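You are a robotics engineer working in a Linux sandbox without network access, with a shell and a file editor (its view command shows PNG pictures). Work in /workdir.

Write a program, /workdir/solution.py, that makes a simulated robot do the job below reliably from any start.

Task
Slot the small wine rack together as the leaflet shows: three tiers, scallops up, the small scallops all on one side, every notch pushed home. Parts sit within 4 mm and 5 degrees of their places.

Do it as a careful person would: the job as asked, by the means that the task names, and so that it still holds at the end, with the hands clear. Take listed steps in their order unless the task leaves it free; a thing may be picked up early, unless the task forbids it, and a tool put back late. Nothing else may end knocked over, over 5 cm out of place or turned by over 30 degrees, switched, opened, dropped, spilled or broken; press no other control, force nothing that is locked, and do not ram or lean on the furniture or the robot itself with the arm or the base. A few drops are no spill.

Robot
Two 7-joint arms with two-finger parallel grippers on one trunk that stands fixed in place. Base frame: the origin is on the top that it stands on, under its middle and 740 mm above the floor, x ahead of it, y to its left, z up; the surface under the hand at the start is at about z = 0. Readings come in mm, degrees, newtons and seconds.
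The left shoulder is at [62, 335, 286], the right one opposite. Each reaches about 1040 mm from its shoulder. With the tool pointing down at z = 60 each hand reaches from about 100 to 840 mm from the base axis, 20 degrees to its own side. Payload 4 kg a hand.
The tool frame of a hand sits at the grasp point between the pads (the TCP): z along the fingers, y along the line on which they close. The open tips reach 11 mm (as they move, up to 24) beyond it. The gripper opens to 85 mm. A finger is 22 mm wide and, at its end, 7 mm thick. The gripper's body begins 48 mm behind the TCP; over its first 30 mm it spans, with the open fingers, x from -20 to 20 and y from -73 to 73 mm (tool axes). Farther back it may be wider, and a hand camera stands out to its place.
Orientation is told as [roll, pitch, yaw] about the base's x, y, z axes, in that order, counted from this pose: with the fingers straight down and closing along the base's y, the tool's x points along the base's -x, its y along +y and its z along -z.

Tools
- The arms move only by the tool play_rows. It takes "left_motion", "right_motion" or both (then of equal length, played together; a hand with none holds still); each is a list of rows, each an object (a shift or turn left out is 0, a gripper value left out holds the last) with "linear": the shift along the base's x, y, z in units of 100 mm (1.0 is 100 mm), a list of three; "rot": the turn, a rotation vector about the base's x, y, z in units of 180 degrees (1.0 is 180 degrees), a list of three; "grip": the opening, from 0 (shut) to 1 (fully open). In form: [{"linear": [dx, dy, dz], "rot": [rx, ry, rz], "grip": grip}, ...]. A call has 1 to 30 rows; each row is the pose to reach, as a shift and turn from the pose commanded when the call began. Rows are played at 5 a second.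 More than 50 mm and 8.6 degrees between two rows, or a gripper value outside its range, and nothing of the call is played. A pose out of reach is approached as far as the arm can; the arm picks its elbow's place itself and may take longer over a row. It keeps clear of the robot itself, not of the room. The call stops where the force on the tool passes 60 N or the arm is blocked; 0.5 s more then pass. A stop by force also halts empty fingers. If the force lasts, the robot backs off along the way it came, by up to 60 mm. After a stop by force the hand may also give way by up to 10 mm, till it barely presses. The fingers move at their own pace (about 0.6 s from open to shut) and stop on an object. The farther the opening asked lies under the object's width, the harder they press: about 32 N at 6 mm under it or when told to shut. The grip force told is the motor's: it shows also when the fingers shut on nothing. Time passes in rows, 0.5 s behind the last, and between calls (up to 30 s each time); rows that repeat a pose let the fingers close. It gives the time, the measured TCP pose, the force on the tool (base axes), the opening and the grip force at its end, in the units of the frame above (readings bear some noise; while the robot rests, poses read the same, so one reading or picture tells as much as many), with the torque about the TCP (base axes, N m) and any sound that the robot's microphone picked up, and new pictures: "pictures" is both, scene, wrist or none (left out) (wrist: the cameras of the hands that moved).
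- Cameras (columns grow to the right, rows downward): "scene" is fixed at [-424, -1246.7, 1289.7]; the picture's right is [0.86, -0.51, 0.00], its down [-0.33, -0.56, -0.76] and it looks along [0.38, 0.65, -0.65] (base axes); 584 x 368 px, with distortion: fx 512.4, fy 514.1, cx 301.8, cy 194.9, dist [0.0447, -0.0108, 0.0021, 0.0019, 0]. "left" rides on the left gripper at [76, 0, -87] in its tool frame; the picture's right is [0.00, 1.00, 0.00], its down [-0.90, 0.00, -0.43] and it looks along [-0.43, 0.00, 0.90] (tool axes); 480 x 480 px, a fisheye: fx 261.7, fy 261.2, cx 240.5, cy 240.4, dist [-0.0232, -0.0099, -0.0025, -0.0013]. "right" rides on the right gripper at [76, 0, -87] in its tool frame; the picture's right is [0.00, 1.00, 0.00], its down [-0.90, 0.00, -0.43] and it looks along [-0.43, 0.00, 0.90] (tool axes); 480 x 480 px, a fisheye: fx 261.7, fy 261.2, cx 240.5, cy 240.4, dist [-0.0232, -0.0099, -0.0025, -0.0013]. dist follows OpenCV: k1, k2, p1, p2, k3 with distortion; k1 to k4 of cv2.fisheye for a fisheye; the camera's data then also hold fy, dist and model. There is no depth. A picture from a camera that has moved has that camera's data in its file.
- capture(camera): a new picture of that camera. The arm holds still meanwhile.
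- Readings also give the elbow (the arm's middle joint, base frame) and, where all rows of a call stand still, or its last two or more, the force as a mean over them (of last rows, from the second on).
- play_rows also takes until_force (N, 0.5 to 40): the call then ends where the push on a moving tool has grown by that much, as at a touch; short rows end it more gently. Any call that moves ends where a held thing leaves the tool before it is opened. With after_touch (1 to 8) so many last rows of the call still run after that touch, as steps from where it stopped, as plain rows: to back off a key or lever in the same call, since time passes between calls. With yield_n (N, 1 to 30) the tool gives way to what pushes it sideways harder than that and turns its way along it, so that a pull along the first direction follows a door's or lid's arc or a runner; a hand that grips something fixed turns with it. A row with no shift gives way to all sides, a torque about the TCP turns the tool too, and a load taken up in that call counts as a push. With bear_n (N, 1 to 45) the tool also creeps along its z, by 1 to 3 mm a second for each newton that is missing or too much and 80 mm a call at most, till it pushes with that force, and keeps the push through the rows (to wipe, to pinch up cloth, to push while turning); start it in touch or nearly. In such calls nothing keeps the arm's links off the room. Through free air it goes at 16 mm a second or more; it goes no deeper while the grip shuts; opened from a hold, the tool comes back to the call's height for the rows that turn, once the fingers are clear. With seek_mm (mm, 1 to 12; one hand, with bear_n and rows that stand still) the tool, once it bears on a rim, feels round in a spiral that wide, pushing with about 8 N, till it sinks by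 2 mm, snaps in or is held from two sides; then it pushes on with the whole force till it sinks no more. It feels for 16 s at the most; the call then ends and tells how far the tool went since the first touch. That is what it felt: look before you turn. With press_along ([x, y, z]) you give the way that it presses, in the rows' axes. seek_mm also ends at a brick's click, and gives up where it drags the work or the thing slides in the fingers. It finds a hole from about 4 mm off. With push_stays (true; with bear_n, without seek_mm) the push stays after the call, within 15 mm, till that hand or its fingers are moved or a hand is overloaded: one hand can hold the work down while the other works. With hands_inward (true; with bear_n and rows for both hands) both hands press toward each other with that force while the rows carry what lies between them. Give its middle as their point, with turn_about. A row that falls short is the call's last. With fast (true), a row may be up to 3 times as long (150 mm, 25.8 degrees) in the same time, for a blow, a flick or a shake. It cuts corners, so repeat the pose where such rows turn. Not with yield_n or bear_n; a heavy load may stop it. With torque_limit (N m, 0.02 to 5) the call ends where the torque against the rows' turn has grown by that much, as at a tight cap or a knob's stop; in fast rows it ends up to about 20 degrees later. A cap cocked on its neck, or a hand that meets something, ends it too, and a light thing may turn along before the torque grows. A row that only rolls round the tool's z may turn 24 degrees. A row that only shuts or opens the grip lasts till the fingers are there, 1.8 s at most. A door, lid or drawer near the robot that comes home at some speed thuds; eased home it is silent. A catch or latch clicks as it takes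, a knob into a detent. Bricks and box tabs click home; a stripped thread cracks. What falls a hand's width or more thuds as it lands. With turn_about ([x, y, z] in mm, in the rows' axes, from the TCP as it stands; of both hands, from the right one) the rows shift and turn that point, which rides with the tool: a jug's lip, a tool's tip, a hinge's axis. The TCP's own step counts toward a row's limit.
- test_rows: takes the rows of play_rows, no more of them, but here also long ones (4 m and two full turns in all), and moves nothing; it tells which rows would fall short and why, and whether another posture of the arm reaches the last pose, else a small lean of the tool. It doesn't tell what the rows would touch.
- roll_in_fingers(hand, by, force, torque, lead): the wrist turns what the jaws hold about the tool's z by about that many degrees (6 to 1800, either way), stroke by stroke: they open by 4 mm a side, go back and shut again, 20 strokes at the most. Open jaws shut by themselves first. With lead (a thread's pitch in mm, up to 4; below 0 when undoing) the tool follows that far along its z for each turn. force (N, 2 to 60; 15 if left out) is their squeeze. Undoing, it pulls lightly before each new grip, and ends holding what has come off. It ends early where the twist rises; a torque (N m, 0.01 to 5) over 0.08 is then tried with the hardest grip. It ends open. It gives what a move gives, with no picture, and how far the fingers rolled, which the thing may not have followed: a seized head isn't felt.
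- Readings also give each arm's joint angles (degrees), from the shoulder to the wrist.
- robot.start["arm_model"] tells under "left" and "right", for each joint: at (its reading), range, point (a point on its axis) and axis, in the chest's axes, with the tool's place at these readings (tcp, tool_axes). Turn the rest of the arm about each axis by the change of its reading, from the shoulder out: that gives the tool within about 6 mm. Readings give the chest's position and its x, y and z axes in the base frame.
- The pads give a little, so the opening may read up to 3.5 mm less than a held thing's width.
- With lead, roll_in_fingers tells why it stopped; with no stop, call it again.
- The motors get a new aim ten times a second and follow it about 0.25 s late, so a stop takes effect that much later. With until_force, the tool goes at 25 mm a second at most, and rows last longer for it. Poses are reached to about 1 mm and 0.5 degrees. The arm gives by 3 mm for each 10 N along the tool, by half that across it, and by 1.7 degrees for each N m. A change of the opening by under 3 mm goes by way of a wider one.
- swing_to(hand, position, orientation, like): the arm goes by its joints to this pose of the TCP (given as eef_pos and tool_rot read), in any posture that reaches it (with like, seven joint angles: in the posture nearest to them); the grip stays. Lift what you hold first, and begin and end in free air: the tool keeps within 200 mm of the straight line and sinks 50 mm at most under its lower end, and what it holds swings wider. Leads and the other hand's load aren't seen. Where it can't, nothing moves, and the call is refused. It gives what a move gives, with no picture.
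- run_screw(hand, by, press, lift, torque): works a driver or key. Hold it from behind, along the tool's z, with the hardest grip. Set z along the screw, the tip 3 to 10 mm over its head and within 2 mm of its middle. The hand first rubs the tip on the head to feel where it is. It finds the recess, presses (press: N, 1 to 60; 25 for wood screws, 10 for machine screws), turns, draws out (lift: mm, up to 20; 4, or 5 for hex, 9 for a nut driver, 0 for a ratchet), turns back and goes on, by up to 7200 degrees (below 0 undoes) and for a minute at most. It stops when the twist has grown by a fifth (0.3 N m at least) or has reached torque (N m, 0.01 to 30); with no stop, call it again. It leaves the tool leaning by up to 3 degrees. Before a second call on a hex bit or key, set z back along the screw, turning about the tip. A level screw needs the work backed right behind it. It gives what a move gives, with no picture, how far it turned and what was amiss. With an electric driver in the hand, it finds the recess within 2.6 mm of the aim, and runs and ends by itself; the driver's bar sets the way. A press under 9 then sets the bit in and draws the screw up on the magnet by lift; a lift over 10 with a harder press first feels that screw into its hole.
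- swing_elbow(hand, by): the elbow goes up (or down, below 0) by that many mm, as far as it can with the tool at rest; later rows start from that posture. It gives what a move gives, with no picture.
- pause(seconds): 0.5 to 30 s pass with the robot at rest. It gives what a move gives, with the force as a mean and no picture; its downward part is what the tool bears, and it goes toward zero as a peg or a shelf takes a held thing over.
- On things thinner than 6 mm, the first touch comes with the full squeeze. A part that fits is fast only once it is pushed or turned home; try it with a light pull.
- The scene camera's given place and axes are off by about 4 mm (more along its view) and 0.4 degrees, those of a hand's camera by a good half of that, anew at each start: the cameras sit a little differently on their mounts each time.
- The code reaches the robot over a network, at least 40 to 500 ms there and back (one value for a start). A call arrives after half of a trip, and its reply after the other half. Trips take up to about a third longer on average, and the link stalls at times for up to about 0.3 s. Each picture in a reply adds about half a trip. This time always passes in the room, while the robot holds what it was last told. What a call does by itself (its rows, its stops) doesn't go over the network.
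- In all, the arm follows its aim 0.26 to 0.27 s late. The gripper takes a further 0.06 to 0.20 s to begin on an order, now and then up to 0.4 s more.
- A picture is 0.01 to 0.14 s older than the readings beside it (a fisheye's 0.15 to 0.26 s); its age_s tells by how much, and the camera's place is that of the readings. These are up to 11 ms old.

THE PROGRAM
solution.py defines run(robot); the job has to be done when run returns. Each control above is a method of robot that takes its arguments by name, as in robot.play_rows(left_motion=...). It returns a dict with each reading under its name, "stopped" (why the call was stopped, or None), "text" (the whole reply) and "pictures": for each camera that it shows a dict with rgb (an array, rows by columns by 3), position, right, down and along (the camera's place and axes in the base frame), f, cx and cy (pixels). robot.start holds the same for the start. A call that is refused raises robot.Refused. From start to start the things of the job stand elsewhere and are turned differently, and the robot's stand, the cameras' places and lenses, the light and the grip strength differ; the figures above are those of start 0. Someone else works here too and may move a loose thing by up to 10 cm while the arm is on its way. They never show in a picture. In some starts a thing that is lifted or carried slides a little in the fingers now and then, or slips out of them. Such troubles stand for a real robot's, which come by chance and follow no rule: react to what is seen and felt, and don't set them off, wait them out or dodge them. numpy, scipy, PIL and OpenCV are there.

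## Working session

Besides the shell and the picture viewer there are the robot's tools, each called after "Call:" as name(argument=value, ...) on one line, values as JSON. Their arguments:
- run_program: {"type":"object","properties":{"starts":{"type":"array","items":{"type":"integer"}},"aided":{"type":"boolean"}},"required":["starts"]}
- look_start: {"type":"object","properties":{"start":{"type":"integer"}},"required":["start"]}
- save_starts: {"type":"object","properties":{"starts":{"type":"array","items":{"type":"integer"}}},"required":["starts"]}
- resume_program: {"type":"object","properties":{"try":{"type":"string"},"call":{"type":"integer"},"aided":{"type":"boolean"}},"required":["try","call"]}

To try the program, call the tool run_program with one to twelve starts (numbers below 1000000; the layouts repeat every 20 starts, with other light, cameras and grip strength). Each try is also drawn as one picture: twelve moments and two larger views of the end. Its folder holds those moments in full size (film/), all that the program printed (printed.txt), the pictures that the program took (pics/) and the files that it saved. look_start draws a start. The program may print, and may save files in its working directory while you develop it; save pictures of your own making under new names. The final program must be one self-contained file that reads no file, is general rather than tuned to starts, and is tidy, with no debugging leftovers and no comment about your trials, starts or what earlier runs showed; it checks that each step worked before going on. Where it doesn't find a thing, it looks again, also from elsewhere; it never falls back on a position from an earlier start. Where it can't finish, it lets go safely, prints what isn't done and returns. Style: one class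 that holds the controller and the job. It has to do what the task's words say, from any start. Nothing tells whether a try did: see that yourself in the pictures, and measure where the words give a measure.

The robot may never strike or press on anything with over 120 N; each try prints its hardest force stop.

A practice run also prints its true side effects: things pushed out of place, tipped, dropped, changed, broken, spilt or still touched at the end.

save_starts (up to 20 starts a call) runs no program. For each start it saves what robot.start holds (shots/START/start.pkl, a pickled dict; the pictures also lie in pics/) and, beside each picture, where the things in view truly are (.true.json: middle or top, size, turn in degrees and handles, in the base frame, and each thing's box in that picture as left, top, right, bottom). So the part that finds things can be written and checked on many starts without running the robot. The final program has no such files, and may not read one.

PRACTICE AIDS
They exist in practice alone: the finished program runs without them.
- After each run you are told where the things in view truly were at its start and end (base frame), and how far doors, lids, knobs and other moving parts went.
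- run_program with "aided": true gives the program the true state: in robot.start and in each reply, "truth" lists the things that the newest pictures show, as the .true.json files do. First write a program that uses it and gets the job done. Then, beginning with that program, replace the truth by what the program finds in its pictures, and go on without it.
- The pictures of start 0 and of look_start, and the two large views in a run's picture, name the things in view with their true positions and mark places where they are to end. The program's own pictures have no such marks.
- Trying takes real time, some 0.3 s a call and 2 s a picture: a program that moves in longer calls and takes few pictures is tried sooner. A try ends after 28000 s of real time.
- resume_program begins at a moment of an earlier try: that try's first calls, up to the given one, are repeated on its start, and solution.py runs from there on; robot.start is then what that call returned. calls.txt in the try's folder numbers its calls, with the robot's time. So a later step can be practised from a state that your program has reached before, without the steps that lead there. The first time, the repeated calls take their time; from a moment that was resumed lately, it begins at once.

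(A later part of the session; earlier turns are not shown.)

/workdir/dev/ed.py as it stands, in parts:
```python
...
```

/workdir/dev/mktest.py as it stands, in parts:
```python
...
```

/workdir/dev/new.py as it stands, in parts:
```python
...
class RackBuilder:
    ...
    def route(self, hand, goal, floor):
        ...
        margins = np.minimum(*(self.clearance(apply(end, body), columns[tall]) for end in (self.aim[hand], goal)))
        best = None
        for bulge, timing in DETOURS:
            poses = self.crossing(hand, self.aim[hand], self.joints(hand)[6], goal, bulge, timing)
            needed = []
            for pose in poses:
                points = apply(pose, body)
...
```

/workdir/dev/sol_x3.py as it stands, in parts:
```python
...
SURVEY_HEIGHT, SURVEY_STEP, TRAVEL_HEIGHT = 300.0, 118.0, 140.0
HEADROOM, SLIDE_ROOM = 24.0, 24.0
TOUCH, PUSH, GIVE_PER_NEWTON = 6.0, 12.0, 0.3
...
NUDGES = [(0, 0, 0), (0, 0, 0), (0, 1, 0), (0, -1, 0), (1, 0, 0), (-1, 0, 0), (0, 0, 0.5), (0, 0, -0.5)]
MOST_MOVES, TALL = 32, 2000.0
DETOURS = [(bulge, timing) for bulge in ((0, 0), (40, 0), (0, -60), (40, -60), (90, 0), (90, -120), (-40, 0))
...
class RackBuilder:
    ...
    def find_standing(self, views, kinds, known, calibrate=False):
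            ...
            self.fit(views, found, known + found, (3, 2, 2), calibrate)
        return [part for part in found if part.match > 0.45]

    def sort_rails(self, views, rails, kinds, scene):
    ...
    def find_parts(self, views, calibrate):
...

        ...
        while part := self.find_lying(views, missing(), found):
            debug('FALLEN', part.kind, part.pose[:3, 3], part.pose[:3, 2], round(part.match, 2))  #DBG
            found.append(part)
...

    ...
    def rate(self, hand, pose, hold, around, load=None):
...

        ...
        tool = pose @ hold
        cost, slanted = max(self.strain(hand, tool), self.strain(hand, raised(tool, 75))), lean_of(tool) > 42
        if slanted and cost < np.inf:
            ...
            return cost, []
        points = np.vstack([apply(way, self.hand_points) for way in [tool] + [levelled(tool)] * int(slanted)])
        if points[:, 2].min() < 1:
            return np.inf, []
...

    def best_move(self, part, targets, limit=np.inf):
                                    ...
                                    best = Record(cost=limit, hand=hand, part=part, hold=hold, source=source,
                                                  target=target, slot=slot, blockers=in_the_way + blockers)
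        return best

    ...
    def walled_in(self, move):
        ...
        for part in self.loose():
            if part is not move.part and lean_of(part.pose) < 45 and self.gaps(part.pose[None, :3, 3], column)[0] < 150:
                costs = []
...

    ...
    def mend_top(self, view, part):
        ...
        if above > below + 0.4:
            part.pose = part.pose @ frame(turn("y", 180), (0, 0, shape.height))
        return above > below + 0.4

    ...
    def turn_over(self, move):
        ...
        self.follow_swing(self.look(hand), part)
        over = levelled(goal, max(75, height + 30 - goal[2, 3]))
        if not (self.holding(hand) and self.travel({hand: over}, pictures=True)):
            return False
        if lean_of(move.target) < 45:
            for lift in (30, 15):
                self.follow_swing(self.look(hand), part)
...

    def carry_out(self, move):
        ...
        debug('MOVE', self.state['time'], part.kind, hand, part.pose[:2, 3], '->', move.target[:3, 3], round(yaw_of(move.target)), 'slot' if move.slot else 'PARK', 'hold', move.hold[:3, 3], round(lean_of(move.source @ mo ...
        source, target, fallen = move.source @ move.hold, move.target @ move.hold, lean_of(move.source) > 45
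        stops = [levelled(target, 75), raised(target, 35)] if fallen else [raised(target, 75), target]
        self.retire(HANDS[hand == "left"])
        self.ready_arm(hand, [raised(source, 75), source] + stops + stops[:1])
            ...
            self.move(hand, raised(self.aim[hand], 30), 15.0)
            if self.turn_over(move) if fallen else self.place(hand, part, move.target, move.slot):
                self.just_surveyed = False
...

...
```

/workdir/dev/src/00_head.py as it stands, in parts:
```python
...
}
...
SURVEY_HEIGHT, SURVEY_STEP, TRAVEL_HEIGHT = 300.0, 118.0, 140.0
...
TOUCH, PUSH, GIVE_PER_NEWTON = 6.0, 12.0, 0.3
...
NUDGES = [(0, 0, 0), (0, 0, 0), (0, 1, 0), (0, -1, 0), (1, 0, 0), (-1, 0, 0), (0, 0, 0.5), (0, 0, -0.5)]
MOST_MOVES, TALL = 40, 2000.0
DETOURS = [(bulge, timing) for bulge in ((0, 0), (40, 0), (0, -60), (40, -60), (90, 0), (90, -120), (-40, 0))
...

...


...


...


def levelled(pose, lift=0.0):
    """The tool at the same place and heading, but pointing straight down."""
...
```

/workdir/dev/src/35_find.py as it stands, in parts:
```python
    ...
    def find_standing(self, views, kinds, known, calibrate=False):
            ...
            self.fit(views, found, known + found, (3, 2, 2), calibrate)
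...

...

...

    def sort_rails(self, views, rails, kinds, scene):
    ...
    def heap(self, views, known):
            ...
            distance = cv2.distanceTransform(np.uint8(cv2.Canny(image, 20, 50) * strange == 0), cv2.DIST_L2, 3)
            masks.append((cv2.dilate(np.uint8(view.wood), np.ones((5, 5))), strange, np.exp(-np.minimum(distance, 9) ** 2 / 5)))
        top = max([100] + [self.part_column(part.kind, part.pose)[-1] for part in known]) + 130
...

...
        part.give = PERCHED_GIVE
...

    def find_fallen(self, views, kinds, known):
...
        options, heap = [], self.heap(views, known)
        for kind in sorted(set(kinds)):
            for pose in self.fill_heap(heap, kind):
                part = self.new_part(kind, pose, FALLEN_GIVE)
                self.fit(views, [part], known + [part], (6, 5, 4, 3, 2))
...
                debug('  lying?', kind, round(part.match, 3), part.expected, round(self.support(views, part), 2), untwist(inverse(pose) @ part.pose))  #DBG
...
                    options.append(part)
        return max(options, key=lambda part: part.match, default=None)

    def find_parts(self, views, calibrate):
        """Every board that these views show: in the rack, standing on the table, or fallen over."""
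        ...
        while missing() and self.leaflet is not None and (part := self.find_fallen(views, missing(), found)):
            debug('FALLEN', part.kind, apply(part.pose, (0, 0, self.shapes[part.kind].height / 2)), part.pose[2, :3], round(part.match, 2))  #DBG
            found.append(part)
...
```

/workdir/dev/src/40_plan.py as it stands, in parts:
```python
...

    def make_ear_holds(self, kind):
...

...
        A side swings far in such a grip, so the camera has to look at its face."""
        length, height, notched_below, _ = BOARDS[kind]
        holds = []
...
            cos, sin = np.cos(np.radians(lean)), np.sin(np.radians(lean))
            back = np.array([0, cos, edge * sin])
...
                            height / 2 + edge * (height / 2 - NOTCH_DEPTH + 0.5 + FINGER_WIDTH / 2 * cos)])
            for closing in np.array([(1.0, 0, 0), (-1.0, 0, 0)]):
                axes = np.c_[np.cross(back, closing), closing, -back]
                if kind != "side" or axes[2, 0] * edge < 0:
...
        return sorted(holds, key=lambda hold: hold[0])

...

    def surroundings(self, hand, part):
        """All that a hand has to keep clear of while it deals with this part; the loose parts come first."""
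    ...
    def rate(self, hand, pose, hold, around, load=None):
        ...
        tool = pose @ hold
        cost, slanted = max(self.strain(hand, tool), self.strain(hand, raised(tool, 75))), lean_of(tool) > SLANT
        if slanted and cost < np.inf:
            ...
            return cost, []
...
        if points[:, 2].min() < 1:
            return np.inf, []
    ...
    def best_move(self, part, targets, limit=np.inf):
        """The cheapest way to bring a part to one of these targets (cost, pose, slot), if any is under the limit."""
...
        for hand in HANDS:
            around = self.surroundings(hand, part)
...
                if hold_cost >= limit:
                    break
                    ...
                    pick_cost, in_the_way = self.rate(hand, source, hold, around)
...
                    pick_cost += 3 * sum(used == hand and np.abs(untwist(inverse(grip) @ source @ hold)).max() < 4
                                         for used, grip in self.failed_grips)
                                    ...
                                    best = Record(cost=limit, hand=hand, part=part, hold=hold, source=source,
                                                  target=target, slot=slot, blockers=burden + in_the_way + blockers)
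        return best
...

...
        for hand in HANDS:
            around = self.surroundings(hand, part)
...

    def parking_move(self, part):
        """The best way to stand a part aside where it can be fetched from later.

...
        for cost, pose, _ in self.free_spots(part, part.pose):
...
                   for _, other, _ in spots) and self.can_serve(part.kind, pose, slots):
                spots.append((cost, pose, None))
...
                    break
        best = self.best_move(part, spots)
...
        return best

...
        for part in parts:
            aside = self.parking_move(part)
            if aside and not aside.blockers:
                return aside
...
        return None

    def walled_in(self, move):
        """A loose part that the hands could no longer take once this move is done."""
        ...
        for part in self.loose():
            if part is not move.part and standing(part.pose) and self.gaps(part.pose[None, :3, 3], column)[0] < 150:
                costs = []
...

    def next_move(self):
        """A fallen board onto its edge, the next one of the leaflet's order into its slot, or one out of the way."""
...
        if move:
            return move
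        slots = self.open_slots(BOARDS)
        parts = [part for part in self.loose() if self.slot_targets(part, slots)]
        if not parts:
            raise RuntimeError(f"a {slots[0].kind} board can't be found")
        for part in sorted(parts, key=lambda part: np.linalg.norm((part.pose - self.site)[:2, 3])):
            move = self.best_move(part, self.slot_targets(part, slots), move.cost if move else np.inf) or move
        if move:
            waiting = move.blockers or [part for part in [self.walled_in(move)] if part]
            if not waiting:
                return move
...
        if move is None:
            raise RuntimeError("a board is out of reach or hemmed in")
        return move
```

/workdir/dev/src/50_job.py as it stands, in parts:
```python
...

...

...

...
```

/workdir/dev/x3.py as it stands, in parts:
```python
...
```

```bash
cd /workdir/dev; python - <<'E'
from ed import *
sub('00_head.py','''def levelled(''','''def standing(pose):
    return pose[2, 2] > 0.9999 and abs(pose[2, 3]) < 1


def fallen(pose):
    return pose[2, 2] < 0.95


def by_ear(hold):
    """Whether the fingers close along the board, and not on its faces."""
    return abs(hold[0, 1]) > 0.5


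def levelled(''')
sub('00_head.py','MOST_MOVES, TALL = 32','MOST_MOVES, TALL = 40')
sub('35_find.py','''        return [part for part in found if part.match > 0.45]
''','''        return [part for part in found if part.match > 0.45 and not self.upside_down(views, part, known + found)]

    def flipped(self, part):
        """The part's pose with its upper and lower edges exchanged."""
        return part.pose @ frame(turn("y", 180), (0, 0, self.shapes[part.kind].height))

    def upside_down(self, views, part, scene):
        twin = self.new_part(part.kind, self.flipped(part))
        self.fit(views, [twin], [other for other in scene if other is not part] + [twin], (3, 2, 2))
        debug('  flip?', part.kind, round(part.match, 3), round(twin.match - part.match, 3))  #DBG
        return twin.match > part.match + 0.02
''')
between('35_find.py','    def find_fallen','    def find_parts','''    def bed_down(self, part):
        """If a board rests squarely on the table, make its pose say so exactly; set its give to match."""
        shape, axis = self.shapes[part.kind], np.abs(part.pose[2, :3]).argmax()
        middle = (shape.low + shape.high) / 2
        spin = Rotation.from_rotvec(np.cross(part.pose[:3, axis] * np.sign(part.pose[2, axis]), (0, 0, 1))).as_matrix()
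        place = np.r_[apply(part.pose, middle)[:2], (shape.high - middle)[axis]]
        square = frame(spin @ part.pose[:3, :3], place) @ frame(origin=-middle)
        part.give = PERCHED_GIVE
        if axis and np.abs(apply(square, shape.hull) - apply(part.pose, shape.hull)).max() < 4:
            part.pose, part.give = square, LYING_GIVE if axis == 1 else STANDING_GIVE

    def find_fallen(self, views, kinds, known):
        """The most convincing board of one of these kinds in any pose, if there is one."""
        options, heap = [], self.heap(views, known)
        for kind in sorted(set(kinds)):
            for pose in self.fill_heap(heap, kind):
                part = self.new_part(kind, pose, FALLEN_GIVE)
                self.fit(views, [part], known + [part], (6, 5, 4, 3, 2))
                self.bed_down(part)
                debug('  lying?', kind, round(part.match, 3), part.expected, round(self.support(views, part), 2), untwist(inverse(pose) @ part.pose))  #DBG
                if part.match > 0.5 and self.support(views, part) > 0.85:
                    options.append(part)
        return max(options, key=lambda part: part.match, default=None)

''')
sub('35_find.py','np.exp(-0.5 * (distance / 1.6) ** 2)','np.exp(-np.minimum(distance, 9) ** 2 / 5)')
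sub('35_find.py',"debug('FALLEN', part.kind, part.pose[:3, 3], part.pose[:3, 2]","debug('FALLEN', part.kind, apply(part.pose, (0, 0, self.shapes[part.kind].height / 2)), part.pose[2, :3]")

between('40_plan.py','    def make_ear_holds','    def surroundings','''    def make_ear_holds(self, kind):
        """Ways to grip a board by an ear, with one finger in the notch and one on the end: for want of better.

        The tool leans outward from the board's face, so that it needn't lie level once the board is turned upright.
        A side swings far in such a grip, so the camera has to look at its face."""
        length, height, notched_below, _ = BOARDS[kind]
        holds = []
        for end, edge, lean in corners((-1, 1), (1, -1) if notched_below else (1,), (10, 20, 30, 40, 60, 85)):
            cos, sin = np.cos(np.radians(lean)), np.sin(np.radians(lean))
            back = np.array([0, cos, edge * sin])
            tip = np.array([end * (length - EAR) / 2, min(2 - THICK / 2 + FINGER_WIDTH / 2 * sin, THICK * cos),
                            height / 2 + edge * (height / 2 - NOTCH_DEPTH + 0.5 + FINGER_WIDTH / 2 * cos)])
            for closing in np.array([(1.0, 0, 0), (-1.0, 0, 0)]):
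                axes = np.c_[np.cross(back, closing), closing, -back]
                if kind != "side" or axes[2, 0] * edge < 0:
                    holds.append((12 + min(abs(lean - 30) / 15, 1.5), frame(axes, tip + self.finger_tip(EAR) * back)))
        return sorted(holds, key=lambda hold: hold[0])

    def burden(self, part):
        """The boards that seem to rest on this one."""
        column, hull = self.part_column(part.kind, part.pose), apply(part.pose, self.shapes[part.kind].hull)
        others = [(other, apply(other.pose, self.shapes[other.kind].hull)) for other in self.loose()]
        return [other for other, points in others if not standing(other.pose)
                and points[:, 2].mean() > hull[:, 2].mean() and self.gaps(points, column)[0].min() < 0]

''')
sub('40_plan.py','''        points = np.vstack([apply(way, self.hand_points) for way in [tool] + [levelled(tool)] * int(slanted)])
''','''        ways = [tool, levelled(tool)] if slanted and load else [tool]
        if by_ear(hold) and not load:
            ways.append(tool @ frame(origin=(0, 0, -APPROACH)))
        points = np.vstack([apply(way, self.hand_points) for way in ways])
''')
sub('00_head.py','HEADROOM, SLIDE_ROOM = 24.0, 24.0','HEADROOM, SLIDE_ROOM, APPROACH = 24.0, 24.0, 30.0')
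sub('40_plan.py','''        best = None
        for hand in HANDS:
            around = self.surroundings(hand, part)
            for hold_cost, hold in self.holds_for(part):
''','''        best, burden = None, self.burden(part)
        holds = [] if fallen(part.pose) else self.holds[part.kind]
        if all(slot is None for *_, slot in targets):
            holds = holds + self.ear_holds[part.kind]
        for hand in HANDS:
            around = self.surroundings(hand, part)
            for hold_cost, hold in holds:
''')
sub('40_plan.py','''                    pick_cost += 3 * sum(''','''                    pick_cost += 20 * len(burden)
                    pick_cost += 3 * sum(''')
sub('40_plan.py','blockers=in_the_way + blockers','blockers=burden + in_the_way + blockers')
between('40_plan.py','    def parking_move','    def walled_in','''    def beds(self, part, spots):
        """Places to lay a fallen board flat, as targets; best are those from which it could be stood on a spot."""
        grips, beds = [], []
        for hand in HANDS:
            around = self.surroundings(hand, part)
            grips += [(hand, hold, around) for _, hold in self.ear_holds[part.kind] if hold[1, 2] < -0.7 and any(
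                self.rate(hand, way, hold, around, part.kind)[0] < 10 for _, pose, _ in spots for way in both_ways(pose))]
        flat = apply(part.pose, self.shapes[part.kind].hull)[:, 2].max() < THICK + 1
        for cost, pose, _ in spots:
            for bed in (self.laid(part.kind, way) for way in both_ways(pose)):
                if any(self.rate(hand, bed, hold, around)[0] < 2 for hand, hold, around in grips):
                    beds.append((cost + 5, bed, None))
                elif not flat:
                    beds.append((cost + 12, bed, None))
        return sorted(beds, key=lambda bed: bed[0])[:120]

    def parking_move(self, part):
        """The best way to stand a part aside where it can be fetched from later.

        A fallen board that can't be stood up from where it is gets laid where it can."""
        slots, spots, down = self.open_slots([part.kind]), [], fallen(part.pose)
        for cost, pose, _ in self.free_spots(part, part.pose):
            if all(np.linalg.norm((pose - other)[:2, 3]) > (55 if down else 90) or (down and pose[:2, 0] @ other[:2, 0] < 0.9)
                   for _, other, _ in spots) and self.can_serve(part.kind, pose, slots):
                spots.append((cost, pose, None))
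                if len(spots) == 12 and not down:
                    break
        best = self.best_move(part, spots)
        if down and (best is None or best.blockers):
            best = self.best_move(part, self.beds(part, spots), best.cost if best else np.inf) or best
        return best

    def clearing_move(self, parts):
        """A move that takes aside the first of these parts that can go, or else one that is in their way."""
        parts = list(parts)
        for part in parts:
            aside = self.parking_move(part)
            if aside and not aside.blockers:
                return aside
            parts += [other for other in (aside.blockers if aside else []) if all(other is not p for p in parts)]
        return None

''')
sub('40_plan.py','part is not move.part and lean_of(part.pose) < 45 and','part is not move.part and standing(part.pose) and')
between('40_plan.py','    def next_move',None,'''    def next_move(self):
        """A fallen board onto its edge, the next one of the leaflet's order into its slot, or one out of the way."""
        move = self.clearing_move(part for part in self.loose() if not standing(part.pose))
        if move:
            return move
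        slots = self.open_slots(BOARDS)
        parts = [part for part in self.loose() if self.slot_targets(part, slots)]
        if not parts:
            raise RuntimeError(f"a {slots[0].kind} board can't be found")
        for part in sorted(parts, key=lambda part: np.linalg.norm((part.pose - self.site)[:2, 3])):
            move = self.best_move(part, self.slot_targets(part, slots), move.cost if move else np.inf) or move
        if move:
            waiting = move.blockers or [part for part in [self.walled_in(move)] if part]
            if not waiting:
                return move
        move = self.clearing_move(waiting + [move.part] if move else parts)
        if move is None:
            raise RuntimeError("a board is out of reach or hemmed in")
        return move
''')
between('50_job.py','    def pick(self','    def mend_top','''    def approach(self, part, hold):
        """Where the tool starts its last stretch to this hold."""
        if by_ear(hold):
            return part.pose @ hold @ frame(origin=(0, 0, -APPROACH))
        return part.pose @ raised(hold, max(self.shapes[part.kind].height, 44) + 32 - hold[2, 3])

    def pick(self, move):
        """Look at the part from above, take it, and tell whether it is in the hand."""
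        hand, part, ear = move.hand, move.part, by_ear(move.hold)
        part.pose, self.in_doubt = move.source, True
        self.bed_down(part)
        near = self.approach(part, move.hold)
        over = raised(near, max(TRAVEL_HEIGHT - near[2, 3], 28))
        if not self.travel({hand: over}, floor=TRAVEL_HEIGHT, opening=(EAR if ear else THICK) + 9, pictures=True):
            return False
        view = self.look(hand)
        self.fit([view], [part], self.parts, (5, 3, 2))
        debug('  pick', self.state['time'], untwist(inverse(move.source) @ part.pose), round(part.match, 2), 'surprise', self.surprise(view))  #DBG
        if part.match < 0.45 or (self.surprise(view) > 400 and not self.just_surveyed):
            return False
        grip, near = part.pose @ move.hold, self.approach(part, move.hold)
        cramped = self.clearance(apply(grip, self.hand_points), self.surroundings(hand, part).columns).min() < 1
        if cramped or (part.kind == "side" and fallen(part.pose) and self.mend_top(view, part)):
            self.in_doubt = False
            return False
        self.move(hand, near)
        if self.move(hand, grip, 10.0, until_force=TOUCH) and np.linalg.norm((self.tool(hand) - grip)[:3, 3]) > 3.5:
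            debug('  touched', untwist(inverse(grip) @ self.tool(hand)), self.state[hand + '_ft_force'])  #DBG
            self.move(hand, near)
            self.move(hand, over)
            return False
        self.set_fingers(hand, 0, pictures=True)
        if not self.holding(hand):
            debug('  width', self.opening(hand))  #DBG
            self.let_go(hand)
            return False
        self.in_doubt = False
        part.held, part.hold, part.pose = hand, move.hold, inverse(self.tool(hand)) @ part.pose
        if not ear:
            self.centre_in_fingers(part)
            if standing(move.source):
                self.calibrate_on(self.look(hand), part)
        return True

''')
sub('50_job.py','part.pose = part.pose @ frame(turn("y", 180), (0, 0, shape.height))','part.pose = self.flipped(part)')
sub('50_job.py','''        over = levelled(goal, max(75, height + 30 - goal[2, 3]))
''','''        over = (levelled if lean_of(goal) > SLANT else raised)(goal, max(75, height + 30 - goal[2, 3]))
''')
sub('50_job.py','''        if lean_of(move.target) < 45:
            for lift''','''        if standing(move.target):
            for lift''')
sub('50_job.py','''        source, target, fallen = move.source @ move.hold, move.target @ move.hold, lean_of(move.source) > 45
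        stops = [levelled(target, 75), raised(target, 35)] if fallen else [raised(target, 75), target]
''','''        source, target = move.source @ move.hold, move.target @ move.hold
        stops = [(levelled if lean_of(target) > SLANT else raised)(target, 75), target]
''')
sub('50_job.py','self.turn_over(move) if fallen else','self.turn_over(move) if by_ear(move.hold) else')
sub('40_plan.py','lean_of(tool) > 42','lean_of(tool) > SLANT')
sub('00_head.py','HEADROOM, SLIDE_ROOM, APPROACH = 24.0, 24.0, 30.0','HEADROOM, SLIDE_ROOM, APPROACH, SLANT = 24.0, 24.0, 30.0, 42.0')
E
python build.py; cp ../solution.py new.py
cat > t27.py <<'E'
"""flip margins of standing boards in first surveys"""
import sys,st,numpy as np,glob
out={}
for run in sys.argv[1:]:
    D=[d for d in st.load(run) if d[0]=='find'][:2]
    for i,d in enumerate(D):
        log=[];ns,B,views=st.at(run,d,'new.py',lambda *a:log.append(a));B.leaflet=None;B.find_parts(views,i==0)
        print(run,d[1],[(a[1][0],float(a[3])) for a in log if a[0]=='  flip?' and (a[1]=='side' or a[3]>-.1)],flush=True)
E
export OMP_NUM_THREADS=1 OPENBLAS_NUM_THREADS=1; (python t27.py 015_start4{3,4,5,6,7,8,9} 016_start0 016_start5 > /tmp/a.txt 2>&1 & python t27.py 015_start5{0,1,2,3,4} 016_start{6,7,8,9} > /tmp/b.txt 2>&1; wait); cat /tmp/a.txt /tmp/b.txt
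```

```text
1695 lines
015_start43 33.5 [('s', -0.013), ('s', -0.011), ('s', -0.022), ('s', -0.013), ('f', -0.079), ('f', -0.076)]
015_start43 419.0 []
015_start44 41.9 [('s', -0.02), ('s', -0.021), ('s', -0.022), ('s', -0.011), ('f', -0.084), ('f', -0.094)]
015_start44 452.3 []
015_start45 33.9 [('s', -0.02), ('s', -0.016), ('s', -0.016), ('s', -0.016), ('f', -0.086), ('f', -0.078)]
015_start45 304.2 [('s', -0.019), ('s', -0.025)]
015_start46 35.0 [('s', -0.026), ('s', -0.023), ('s', -0.013), ('s', -0.01), ('f', -0.088), ('f', -0.076)]
015_start46 438.6 []
015_start47 32.0 [('s', -0.027), ('s', -0.016), ('s', -0.013), ('s', -0.014), ('f', -0.099), ('f', -0.087)]
015_start47 147.2 [('s', -0.023), ('s', -0.02), ('s', -0.024), ('s', -0.022), ('f', -0.091)]
015_start48 31.5 [('s', -0.014), ('s', -0.02), ('s', -0.014), ('s', -0.035), ('f', -0.093)]
015_start48 412.5 []
015_start49 33.5 [('s', -0.034), ('s', -0.012), ('s', -0.015), ('s', -0.015), ('f', -0.085)]
015_start49 471.2 []
016_start0 29.4 [('s', -0.033), ('s', -0.028), ('s', -0.02), ('s', -0.009), ('f', -0.097)]
016_start0 85.3 [('s', -0.026), ('s', 0.005), ('s', -0.023), ('s', -0.001), ('f', 0.349)]
016_start5 38.3 [('s', -0.011), ('s', -0.02), ('s', -0.012), ('s', -0.02), ('f', -0.078), ('f', -0.057)]
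016_start5 99.0 [('s', -0.014), ('s', -0.014), ('s', -0.017), ('s', -0.015), ('b', 0.261), ('f', -0.093), ('f', -0.053)]
015_start50 35.3 [('s', -0.031), ('s', -0.015), ('s', -0.018), ('s', -0.016), ('f', -0.066), ('f', -0.078)]
015_start50 90.0 [('s', -0.007), ('s', -0.012), ('s', -0.012), ('s', -0.021), ('f', -0.07), ('f', -0.09)]
015_start51 33.3 [('s', -0.008), ('s', -0.017), ('s', -0.017), ('s', -0.011)]
015_start51 514.6 []
015_start52 40.6 [('s', -0.015), ('s', -0.03), ('s', -0.023), ('s', -0.015), ('f', -0.091)]
015_start52 492.4 []
015_start53 34.6 [('s', -0.019), ('s', -0.014), ('s', -0.019), ('s', -0.031), ('f', -0.081), ('f', -0.082)]
015_start53 493.2 []
015_start54 38.5 [('s', -0.022), ('s', -0.012), ('s', -0.022), ('s', -0.023), ('f', -0.062), ('f', -0.088)]
015_start54 503.0 []
016_start6 34.5 [('s', -0.015), ('s', -0.018), ('s', -0.012), ('s', -0.018), ('f', -0.06), ('f', -0.077)]
016_start6 85.6 [('s', -0.019), ('f', -0.076), ('f', -0.079)]
016_start7 35.7 [('s', -0.029), ('s', -0.018), ('s', -0.021), ('s', -0.026), ('f', -0.099)]
016_start7 87.0 [('s', -0.021), ('s', -0.024), ('s', -0.021), ('s', -0.029), ('f', -0.096), ('f', -0.086)]
016_start8 36.2 [('s', -0.014), ('s', -0.029), ('s', -0.028), ('s', -0.015), ('f', -0.079)]
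016_start8 96.6 [('s', -0.019), ('s', -0.015), ('s', -0.019), ('s', -0.008), ('n', -0.089), ('f', -0.085)]
016_start9 33.2 [('s', -0.03), ('s', -0.024), ('s', -0.01), ('s', -0.027), ('f', -0.094), ('f', -0.075)]
016_start9 89.5 [('s', -0.033), ('s', -0.015), ('s', -0.008), ('s', -0.011), ('f', -0.078), ('f', -0.059)]
```

```bash
cd /workdir/dev; python - <<'E'
t=open('t26.py').read()
t=t.replace("        if not odd and","""        B.parts=parts;t0=time.time()
        try: m=B.next_move();print('     move',m.part.kind,m.hand,m.source[:3,3],'->',m.target[:3,3],'up',m.target[2,:3].round(),'slot' if m.slot else 'PARK','hold',m.hold[:3,3],round(ns['lean_of'](m.source@m.hold)),round(ns['lean_of'](m.target@m.hold)),round(m.cost,1),'%.0fs'%(time.time()-t0),flush=True)
        except RuntimeError as e: print('     ',e,'%.0fs'%(time.time()-t0))
        if not odd and""")
t=t.replace("(ns['lean_of'](p.pose)>.5 or abs(p.pose[2,3])>.5 or p.match<.65)","(not ns['standing'](p.pose) or p.match<.65)")
open('t26.py','w').write(t)
E
export OMP_NUM_THREADS=1 OPENBLAS_NUM_THREADS=1; (timeout 570 python t26.py 016_start0 016_start5 016_start6 > /tmp/a.txt 2>&1 & timeout 570 python t26.py 016_start7 016_start8 016_start9 015_start45:304 > /tmp/b.txt 2>&1; wait); cat /tmp/a.txt /tmp/b.txt | sed 's/array//g'
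```

```text
016_start0 85.3 14 found 12 8s [('foot', ([ 307., -255.,   17.]), 21, 'up', ([ 0.,  0., -1.]), 0.87)]
     move foot left [269.98 131.55  -0.01] -> [ 300. -172.    0.] up [0. 0. 1.] slot hold [ 0.  0. 29.] 0 0 3.0 0s
016_start0 136.3 14 found 12 8s [('foot', ([ 307., -255.,   17.]), 21, 'up', ([ 0.,  0., -1.]), 0.87)]
     move foot left [270.15 131.66  -0.01] -> [ 300. -172.    0.] up [0. 0. 1.] slot hold [ 0.  0. 29.] 0 0 3.5 0s
016_start0 191.1 14 found 12 16s [('foot', ([ 307., -255.,   17.]), 21, 'up', ([-0., -0., -1.]), 0.88), ('side', ([ 331., -443.,   27.]), -163, 'up', ([ 0.  , -1.  ,  0.01]), 0.76), ('side', ([ 315., -452.,    9.]), 165, 'up', ([ 0., -1., -0.]), 0.82)]
     move side right [ 315.78 -394.54   26.47] -> [ 630.8 -499.3    9. ] up [0. 1. 0.] PARK hold [ 95.35  18.72 106.13] 10 10 24.2 1s
016_start5 99.0 14 found 12 9s [('bottle', ([421., 558.,  22.]), 8, 'up', ([-0.,  0., -1.]), 0.54)]
     move neck left [298.29 380.01  -0.01] -> [300.  398.9   0. ] up [0. 0. 1.] PARK hold [ 0.    0.   44.25] 15 15 3.2 1s
016_start5 160.5 14 found 12 15s [('neck', ([217.,  -3.,  22.]), -145, 'up', ([ 0.,  0., -1.]), 0.78), ('bottle', ([423., 558.,  22.]), 8, 'up', ([-0., -0., -1.]), 0.78)]
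     move side left [325.72 -27.29   0.  ] -> [ 520.  -101.1    0. ] up [0. 0. 1.] PARK hold [ 0.    0.   91.25] 0 0 1.2 2s
016_start5 219.7 14 found 12 47s [('side', ([292., -71.,   9.]), -7, 'up', ([-0., -1., -0.]), 0.83), ('neck', ([201.,  16.,   9.]), -151, 'up', ([ 0., -1.,  0.]), 0.81), ('side', ([ 293., -225.,   25.]), 140, 'up', ([-0.11, -0.99,  0.1 ]), 0.75), ('side', ([ 289., -427.,    9.]), -13, 'up', ([0., 1., 0.]), 0.81), ('bottle', ([424., 558.,  22.]), 8, 'up', ([-0., -0., -1.]), 0.78), ('side', ([ 285., -289.,    9.]), -175, 'up', ([ 0., -1.,  0.]), 0.76)]
     move side left [ 285.74 -121.72    9.  ] -> [ 555.92 -317.02    9.  ] up [0. 1. 0.] PARK hold [-95.35  19.48 109.71] 20 20 19.4 1s
016_start6 85.6 14 found 12 19s [('side', ([ 247., -447.,    9.]), -179, 'up', ([-0., -1., -0.]), 0.85), ('side', ([ 327., -591.,   22.]), -179, 'up', ([-0.  , -0.96,  0.27]), 0.83), ('side', ([ 295., -660.,    9.]), 1, 'up', ([-0.,  1., -0.]), 0.89)]
     move side right [ 246.09 -396.44    9.  ] -> [ 595.92 -572.48    9.  ] up [0. 1. 0.] PARK hold [ 95.35  18.72 106.13] 10 10 22.1 0s
016_start6 184.8 14 found 12 20s [('side', ([ 327., -591.,   23.]), -179, 'up', ([-0.  , -0.96,  0.27]), 0.82), ('side', ([ 295., -660.,    9.]), -179, 'up', ([ 0., -1., -0.]), 0.85), ('side', ([ 247., -447.,    9.]), -179, 'up', ([-0., -1., -0.]), 0.83)]
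     move side right [ 326.53 -542.43    8.73] -> [ 320.  -548.4    0. ] up [0. 0. 1.] PARK hold [ 95.35  19.44 112.71] 14 60 13.4 0s
016_start6 285.6 14 found 12 28s [('side', ([ 327., -591.,   22.]), 1, 'up', ([0.  , 0.96, 0.27]), 0.82), ('side', ([ 247., -447.,    9.]), -179, 'up', ([-0., -1., -0.]), 0.86), ('side', ([ 295., -661.,    9.]), 1, 'up', ([-0.,  1.,  0.]), 0.86), ('neck', ([369., 284.,   9.]), 4, 'up', ([-0.,  1., -0.]), 0.81)]
     move side right [ 326.45 -542.48    8.49] -> [ 320.  -548.4    0. ] up [0. 0. 1.] PARK hold [ 95.35  19.44 112.71] 14 60 13.4 0s
016_start7 87.0 14 found 12 7s []
     move foot right [279.38   3.26  -0.  ] -> [ 422. -110.    0.] up [0. 0. 1.] slot hold [ 0.    0.   33.25] 0 0 3.0 0s
016_start7 140.5 14 found 12 12s [('bottle', ([280.,  -1.,  56.]), 4, 'up', ([0.  , 0.01, 1.  ]), 0.85)]
     move bottle right [280.25  -0.93  33.99] -> [240.  130.6   0. ] up [0. 0. 1.] PARK hold [ 0.    0.   33.25] 0 0 0.9 0s
016_start7 236.9 14 found 12 21s [('bottle', ([280.,  -1.,  56.]), -176, 'up', ([-0.,  0.,  1.]), 0.84), ('side', ([ 356., -547.,    9.]), -18, 'up', ([-0.,  1., -0.]), 0.84)]
     move bottle right [280.1   -1.3   34.37] -> [240.  130.6   0. ] up [0. 0. 1.] PARK hold [ 0.    0.   33.25] 0 0 0.7 0s
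016_start8 96.6 14 found 12 10s [('bottle', ([320., 186.,  22.]), 0, 'up', ([0., 0., 1.]), 0.65), ('neck', ([407., 238.,  22.]), 178, 'up', ([-0., -0.,  1.]), 0.59), ('bottle', ([323., 196.,  53.]), 35, 'up', ([ 0.  ,  1.  , -0.02]), 0.78)]
     move bottle right [310.26 213.86  53.1 ] -> [ 320.  -615.4    9. ] up [0. 1. 0.] PARK hold [-128.85   18.72   -4.53] 9 10 23.8 1s
016_start8 201.6 14 found 12 13s [('bottle', ([320., 185.,  22.]), 0, 'up', ([0., 0., 1.]), 0.65), ('neck', ([406., 238.,  22.]), 178, 'up', ([ 0., -0.,  1.]), 0.6), ('bottle', ([322., 196.,  53.]), 35, 'up', ([ 0.  ,  1.  , -0.01]), 0.78)]
     move bottle right [309.91 213.68  53.04] -> [ 475.41 -458.19    9.  ] up [0. 1. 0.] PARK hold [-128.85   18.72   -4.53] 9 10 22.4 1s
016_start8 310.7 14 found 12 16s [('neck', ([407., 238.,  22.]), 178, 'up', ([ 0., -0.,  1.]), 0.6), ('neck', ([355.,  36.,  23.]), 10, 'up', ([-0.  , -0.54, -0.84]), 0.81), ('bottle', ([323., 195.,  53.]), 33, 'up', ([-0.  ,  1.  , -0.01]), 0.77)]
     move neck right [357.08  24.56  41.33] -> [ 360.  -571.8    9. ] up [0. 1. 0.] PARK hold [128.85  19.44 -11.11] 28 30 22.4 1s
016_start9 89.5 14 found 12 11s [('bottle', ([337., 519.,  22.]), 162, 'up', ([-0.,  0.,  1.]), 0.6), ('neck', ([342., 509.,  66.]), 9, 'up', ([-0.,  0.,  1.]), 0.74)]
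     move neck left [341.72 509.38  43.96] -> [600. 410.   0.] up [0. 0. 1.] PARK hold [ 0.    0.   33.25] 0 0 2.1 0s
016_start9 186.2 14 found 12 14s [('bottle', ([297., 241.,  22.]), 178, 'up', ([-0.,  0.,  1.]), 0.64), ('neck', ([236., 186.,  22.]), 173, 'up', ([-0.,  0.,  1.]), 0.6), ('bottle', ([337., 519.,  22.]), 162, 'up', ([-0.,  0.,  1.]), 0.6), ('neck', ([341., 509.,  66.]), 9, 'up', ([-0.  ,  0.01,  1.  ]), 0.75), ('bottle', ([270., 197.,  66.]), 15, 'up', ([-0.  , -0.01,  1.  ]), 0.76)]
     move neck left [341.46 509.6   44.08] -> [340. 410.   0.] up [0. 0. 1.] PARK hold [ 0.    0.   33.25] 0 0 0.7 0s
016_start9 287.4 14 found 12 24s [('side', ([ 272., -352.,   51.]), 10, 'up', ([0., 0., 1.]), 0.49), ('side', ([ 291., -285.,   51.]), 5, 'up', ([0., 0., 1.]), 0.55), ('bottle', ([297., 241.,  22.]), 178, 'up', ([0., 0., 1.]), 0.65), ('neck', ([236., 186.,  22.]), 173, 'up', ([-0.,  0.,  1.]), 0.6), ('bottle', ([337., 519.,  22.]), 162, 'up', ([-0.,  0.,  1.]), 0.6), ('neck', ([342., 509.,  66.]), 9, 'up', ([-0.,  0.,  1.]), 0.76), ('side', ([ 256., -274.,  153.]), -154, 'up', ([-0.,  0.,  1.]), 0.79), ('bottle', ([270., 197.,  66.]), 15, 'up', ([-0.  , -0.01,  1.  ]), 0.75)]
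     move neck left [341.5  509.51  43.97] -> [340. 410.   0.] up [0. 0. 1.] PARK hold [ 0.    0.   33.25] 0 0 0.7 0s
015_start45 304.2 14 found 12 15s [('bottle', ([267., 452.,  47.]), 166, 'up', ([-0.23, -0.88, -0.41]), 0.82)]
     move bottle right [270.03 471.96  55.75] -> [ 575.41 -291.69    9.  ] up [0. 1. 0.] PARK hold [128.85  18.72  48.13] 37 10 22.7 1s
```

```bash
cd /workdir/dev; python - <<'E'
from ed import *
sub('00_head.py','''def levelled(''','''def plain(hold):
    """Whether the fingers come over the board's top and close on its faces."""
    return not by_ear(hold) and hold[2, 2] < 0


def levelled(''')
sub('00_head.py','24.0, 24.0, 30.0, 42.0','24.0, 24.0, 36.0, 42.0')
sub('40_plan.py','''        if by_ear(hold) and not load:
''','''        if not plain(hold):
''')
sub('40_plan.py','''        best, burden = None, self.burden(part)
        holds = [] if fallen(part.pose) else self.holds[part.kind]
        if all(slot is None for *_, slot in targets):
            holds = holds + self.ear_holds[part.kind]
''','''        best, burden = None, self.burden(part)
        holds = self.holds_for(part, parking=all(slot is None for *_, slot in targets))
''')
sub('40_plan.py','''    def burden(self''','''    def holds_for(self, part, parking):
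        """The holds that suit the way a board is turned; the odd ones serve only to move it aside."""
        holds = [] if fallen(part.pose) else list(self.holds[part.kind])
        if parking:
            holds += self.ear_holds[part.kind]
        if parking and part.pose[2, 2] < -0.95:
            holds += [(14 + cost, self.flip(part.kind) @ hold) for cost, hold in self.holds[part.kind] if lean_of(hold) < 1]
        return holds

    def burden(self''')
between('35_find.py','    def flipped(self','    def upside_down','''    def flip(self, kind):
        """The turn that exchanges a board's upper and lower edges."""
        return frame(turn("y", 180), (0, 0, self.shapes[kind].height))

''')
sub('35_find.py','self.flipped(part)','part.pose @ self.flip(part.kind)')
sub('50_job.py','self.flipped(part)','part.pose @ self.flip(part.kind)')
sub('40_plan.py','''        return sorted(beds, key=lambda bed: bed[0])[:120]
''','''        beds = sorted(beds, key=lambda bed: bed[0])[:120]
        if part.pose[2, 2] < -0.95:
            tipped = frame(turn("x", 50), (0, 0, 18)) @ self.flip(part.kind)
            beds += [(cost + 16, way @ tipped, None) for cost, pose, _ in spots for way in both_ways(pose)]
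        return beds
''')
sub('40_plan.py','''best are those from which it could be stood on a spot."""''','''best are those from which it could be stood on a spot.

        One that stands upside down can also be tipped so far that it falls flat."""''')
sub('50_job.py','''        if by_ear(hold):
            return part.pose @ hold @ frame''','''        if not plain(hold):
            return part.pose @ hold @ frame''')
sub('50_job.py','''        if not ear:
            self.centre''','''        if plain(move.hold):
            self.centre''')
sub('50_job.py','''        hand, part, ear = move.hand, move.part, by_ear(move.hold)
''','''        hand, part, width = move.hand, move.part, EAR if by_ear(move.hold) else THICK
''')
sub('50_job.py','opening=(EAR if ear else THICK) + 9','opening=width + 9')
sub('50_job.py','if self.turn_over(move) if by_ear(move.hold) else self.place(hand, part, move.target, move.slot):','if self.place(hand, part, move.target, move.slot) if plain(move.hold) else self.turn_over(move):')
sub('50_job.py','''        self.let_go(hand)
        self.move(hand, levelled(self.aim[hand], 20))
''','''        self.set_fingers(hand, self.opening(hand) + 9)
        self.move(hand, self.aim[hand] @ frame(origin=(0, 0, -APPROACH)), 12.0)
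        self.move(hand, raised(self.aim[hand], 30))
        self.move(hand, levelled(self.aim[hand], 20))
''')
sub('50_job.py','''        self.follow_swing(self.look(hand), part)
        over''','''        if by_ear(move.hold):
            self.follow_swing(self.look(hand), part)
        over''')
sub('50_job.py','"""Carry a board by its ear to its target','"""Carry a board in an odd hold to its target')
t=open('x3.py').read()
t=t.replace("DROPS=3","DROPS=2").replace("lean_of(p.pose)<3 and p.match>.65 and not getattr(p,'fallen',0)","standing(p.pose) and p.match>.65 and not self.burden(p)").replace("19.9","11.9")
t=t.replace("    def find_lying(self,*a): return None\n","")
t=t.replace("        raise RuntimeError('test over')","""        for _ in range(14):
            if all(standing(p.pose) for p in self.loose()): break
            self.dump('plan');m=self.next_move()
            if m.slot: raise RuntimeError('strays left')
            self.carry_out(m)
            if self.in_doubt: self.survey()
        raise RuntimeError(f'test over {len(self.parts)} {sum(not standing(p.pose) for p in self.loose())}')""")
t=t.replace("rng.permutation(['side',rng.choice(['neck','bottle']),rng.choice(['foot','side','neck','bottle'])])","rng.permutation(['side','foot',rng.choice(['neck','bottle'])])")
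open('x4.py','w').write(t)
E
python mktest.py x4.py; cp ../solution.py sol_x4.py
```

```text
1716 lines
```

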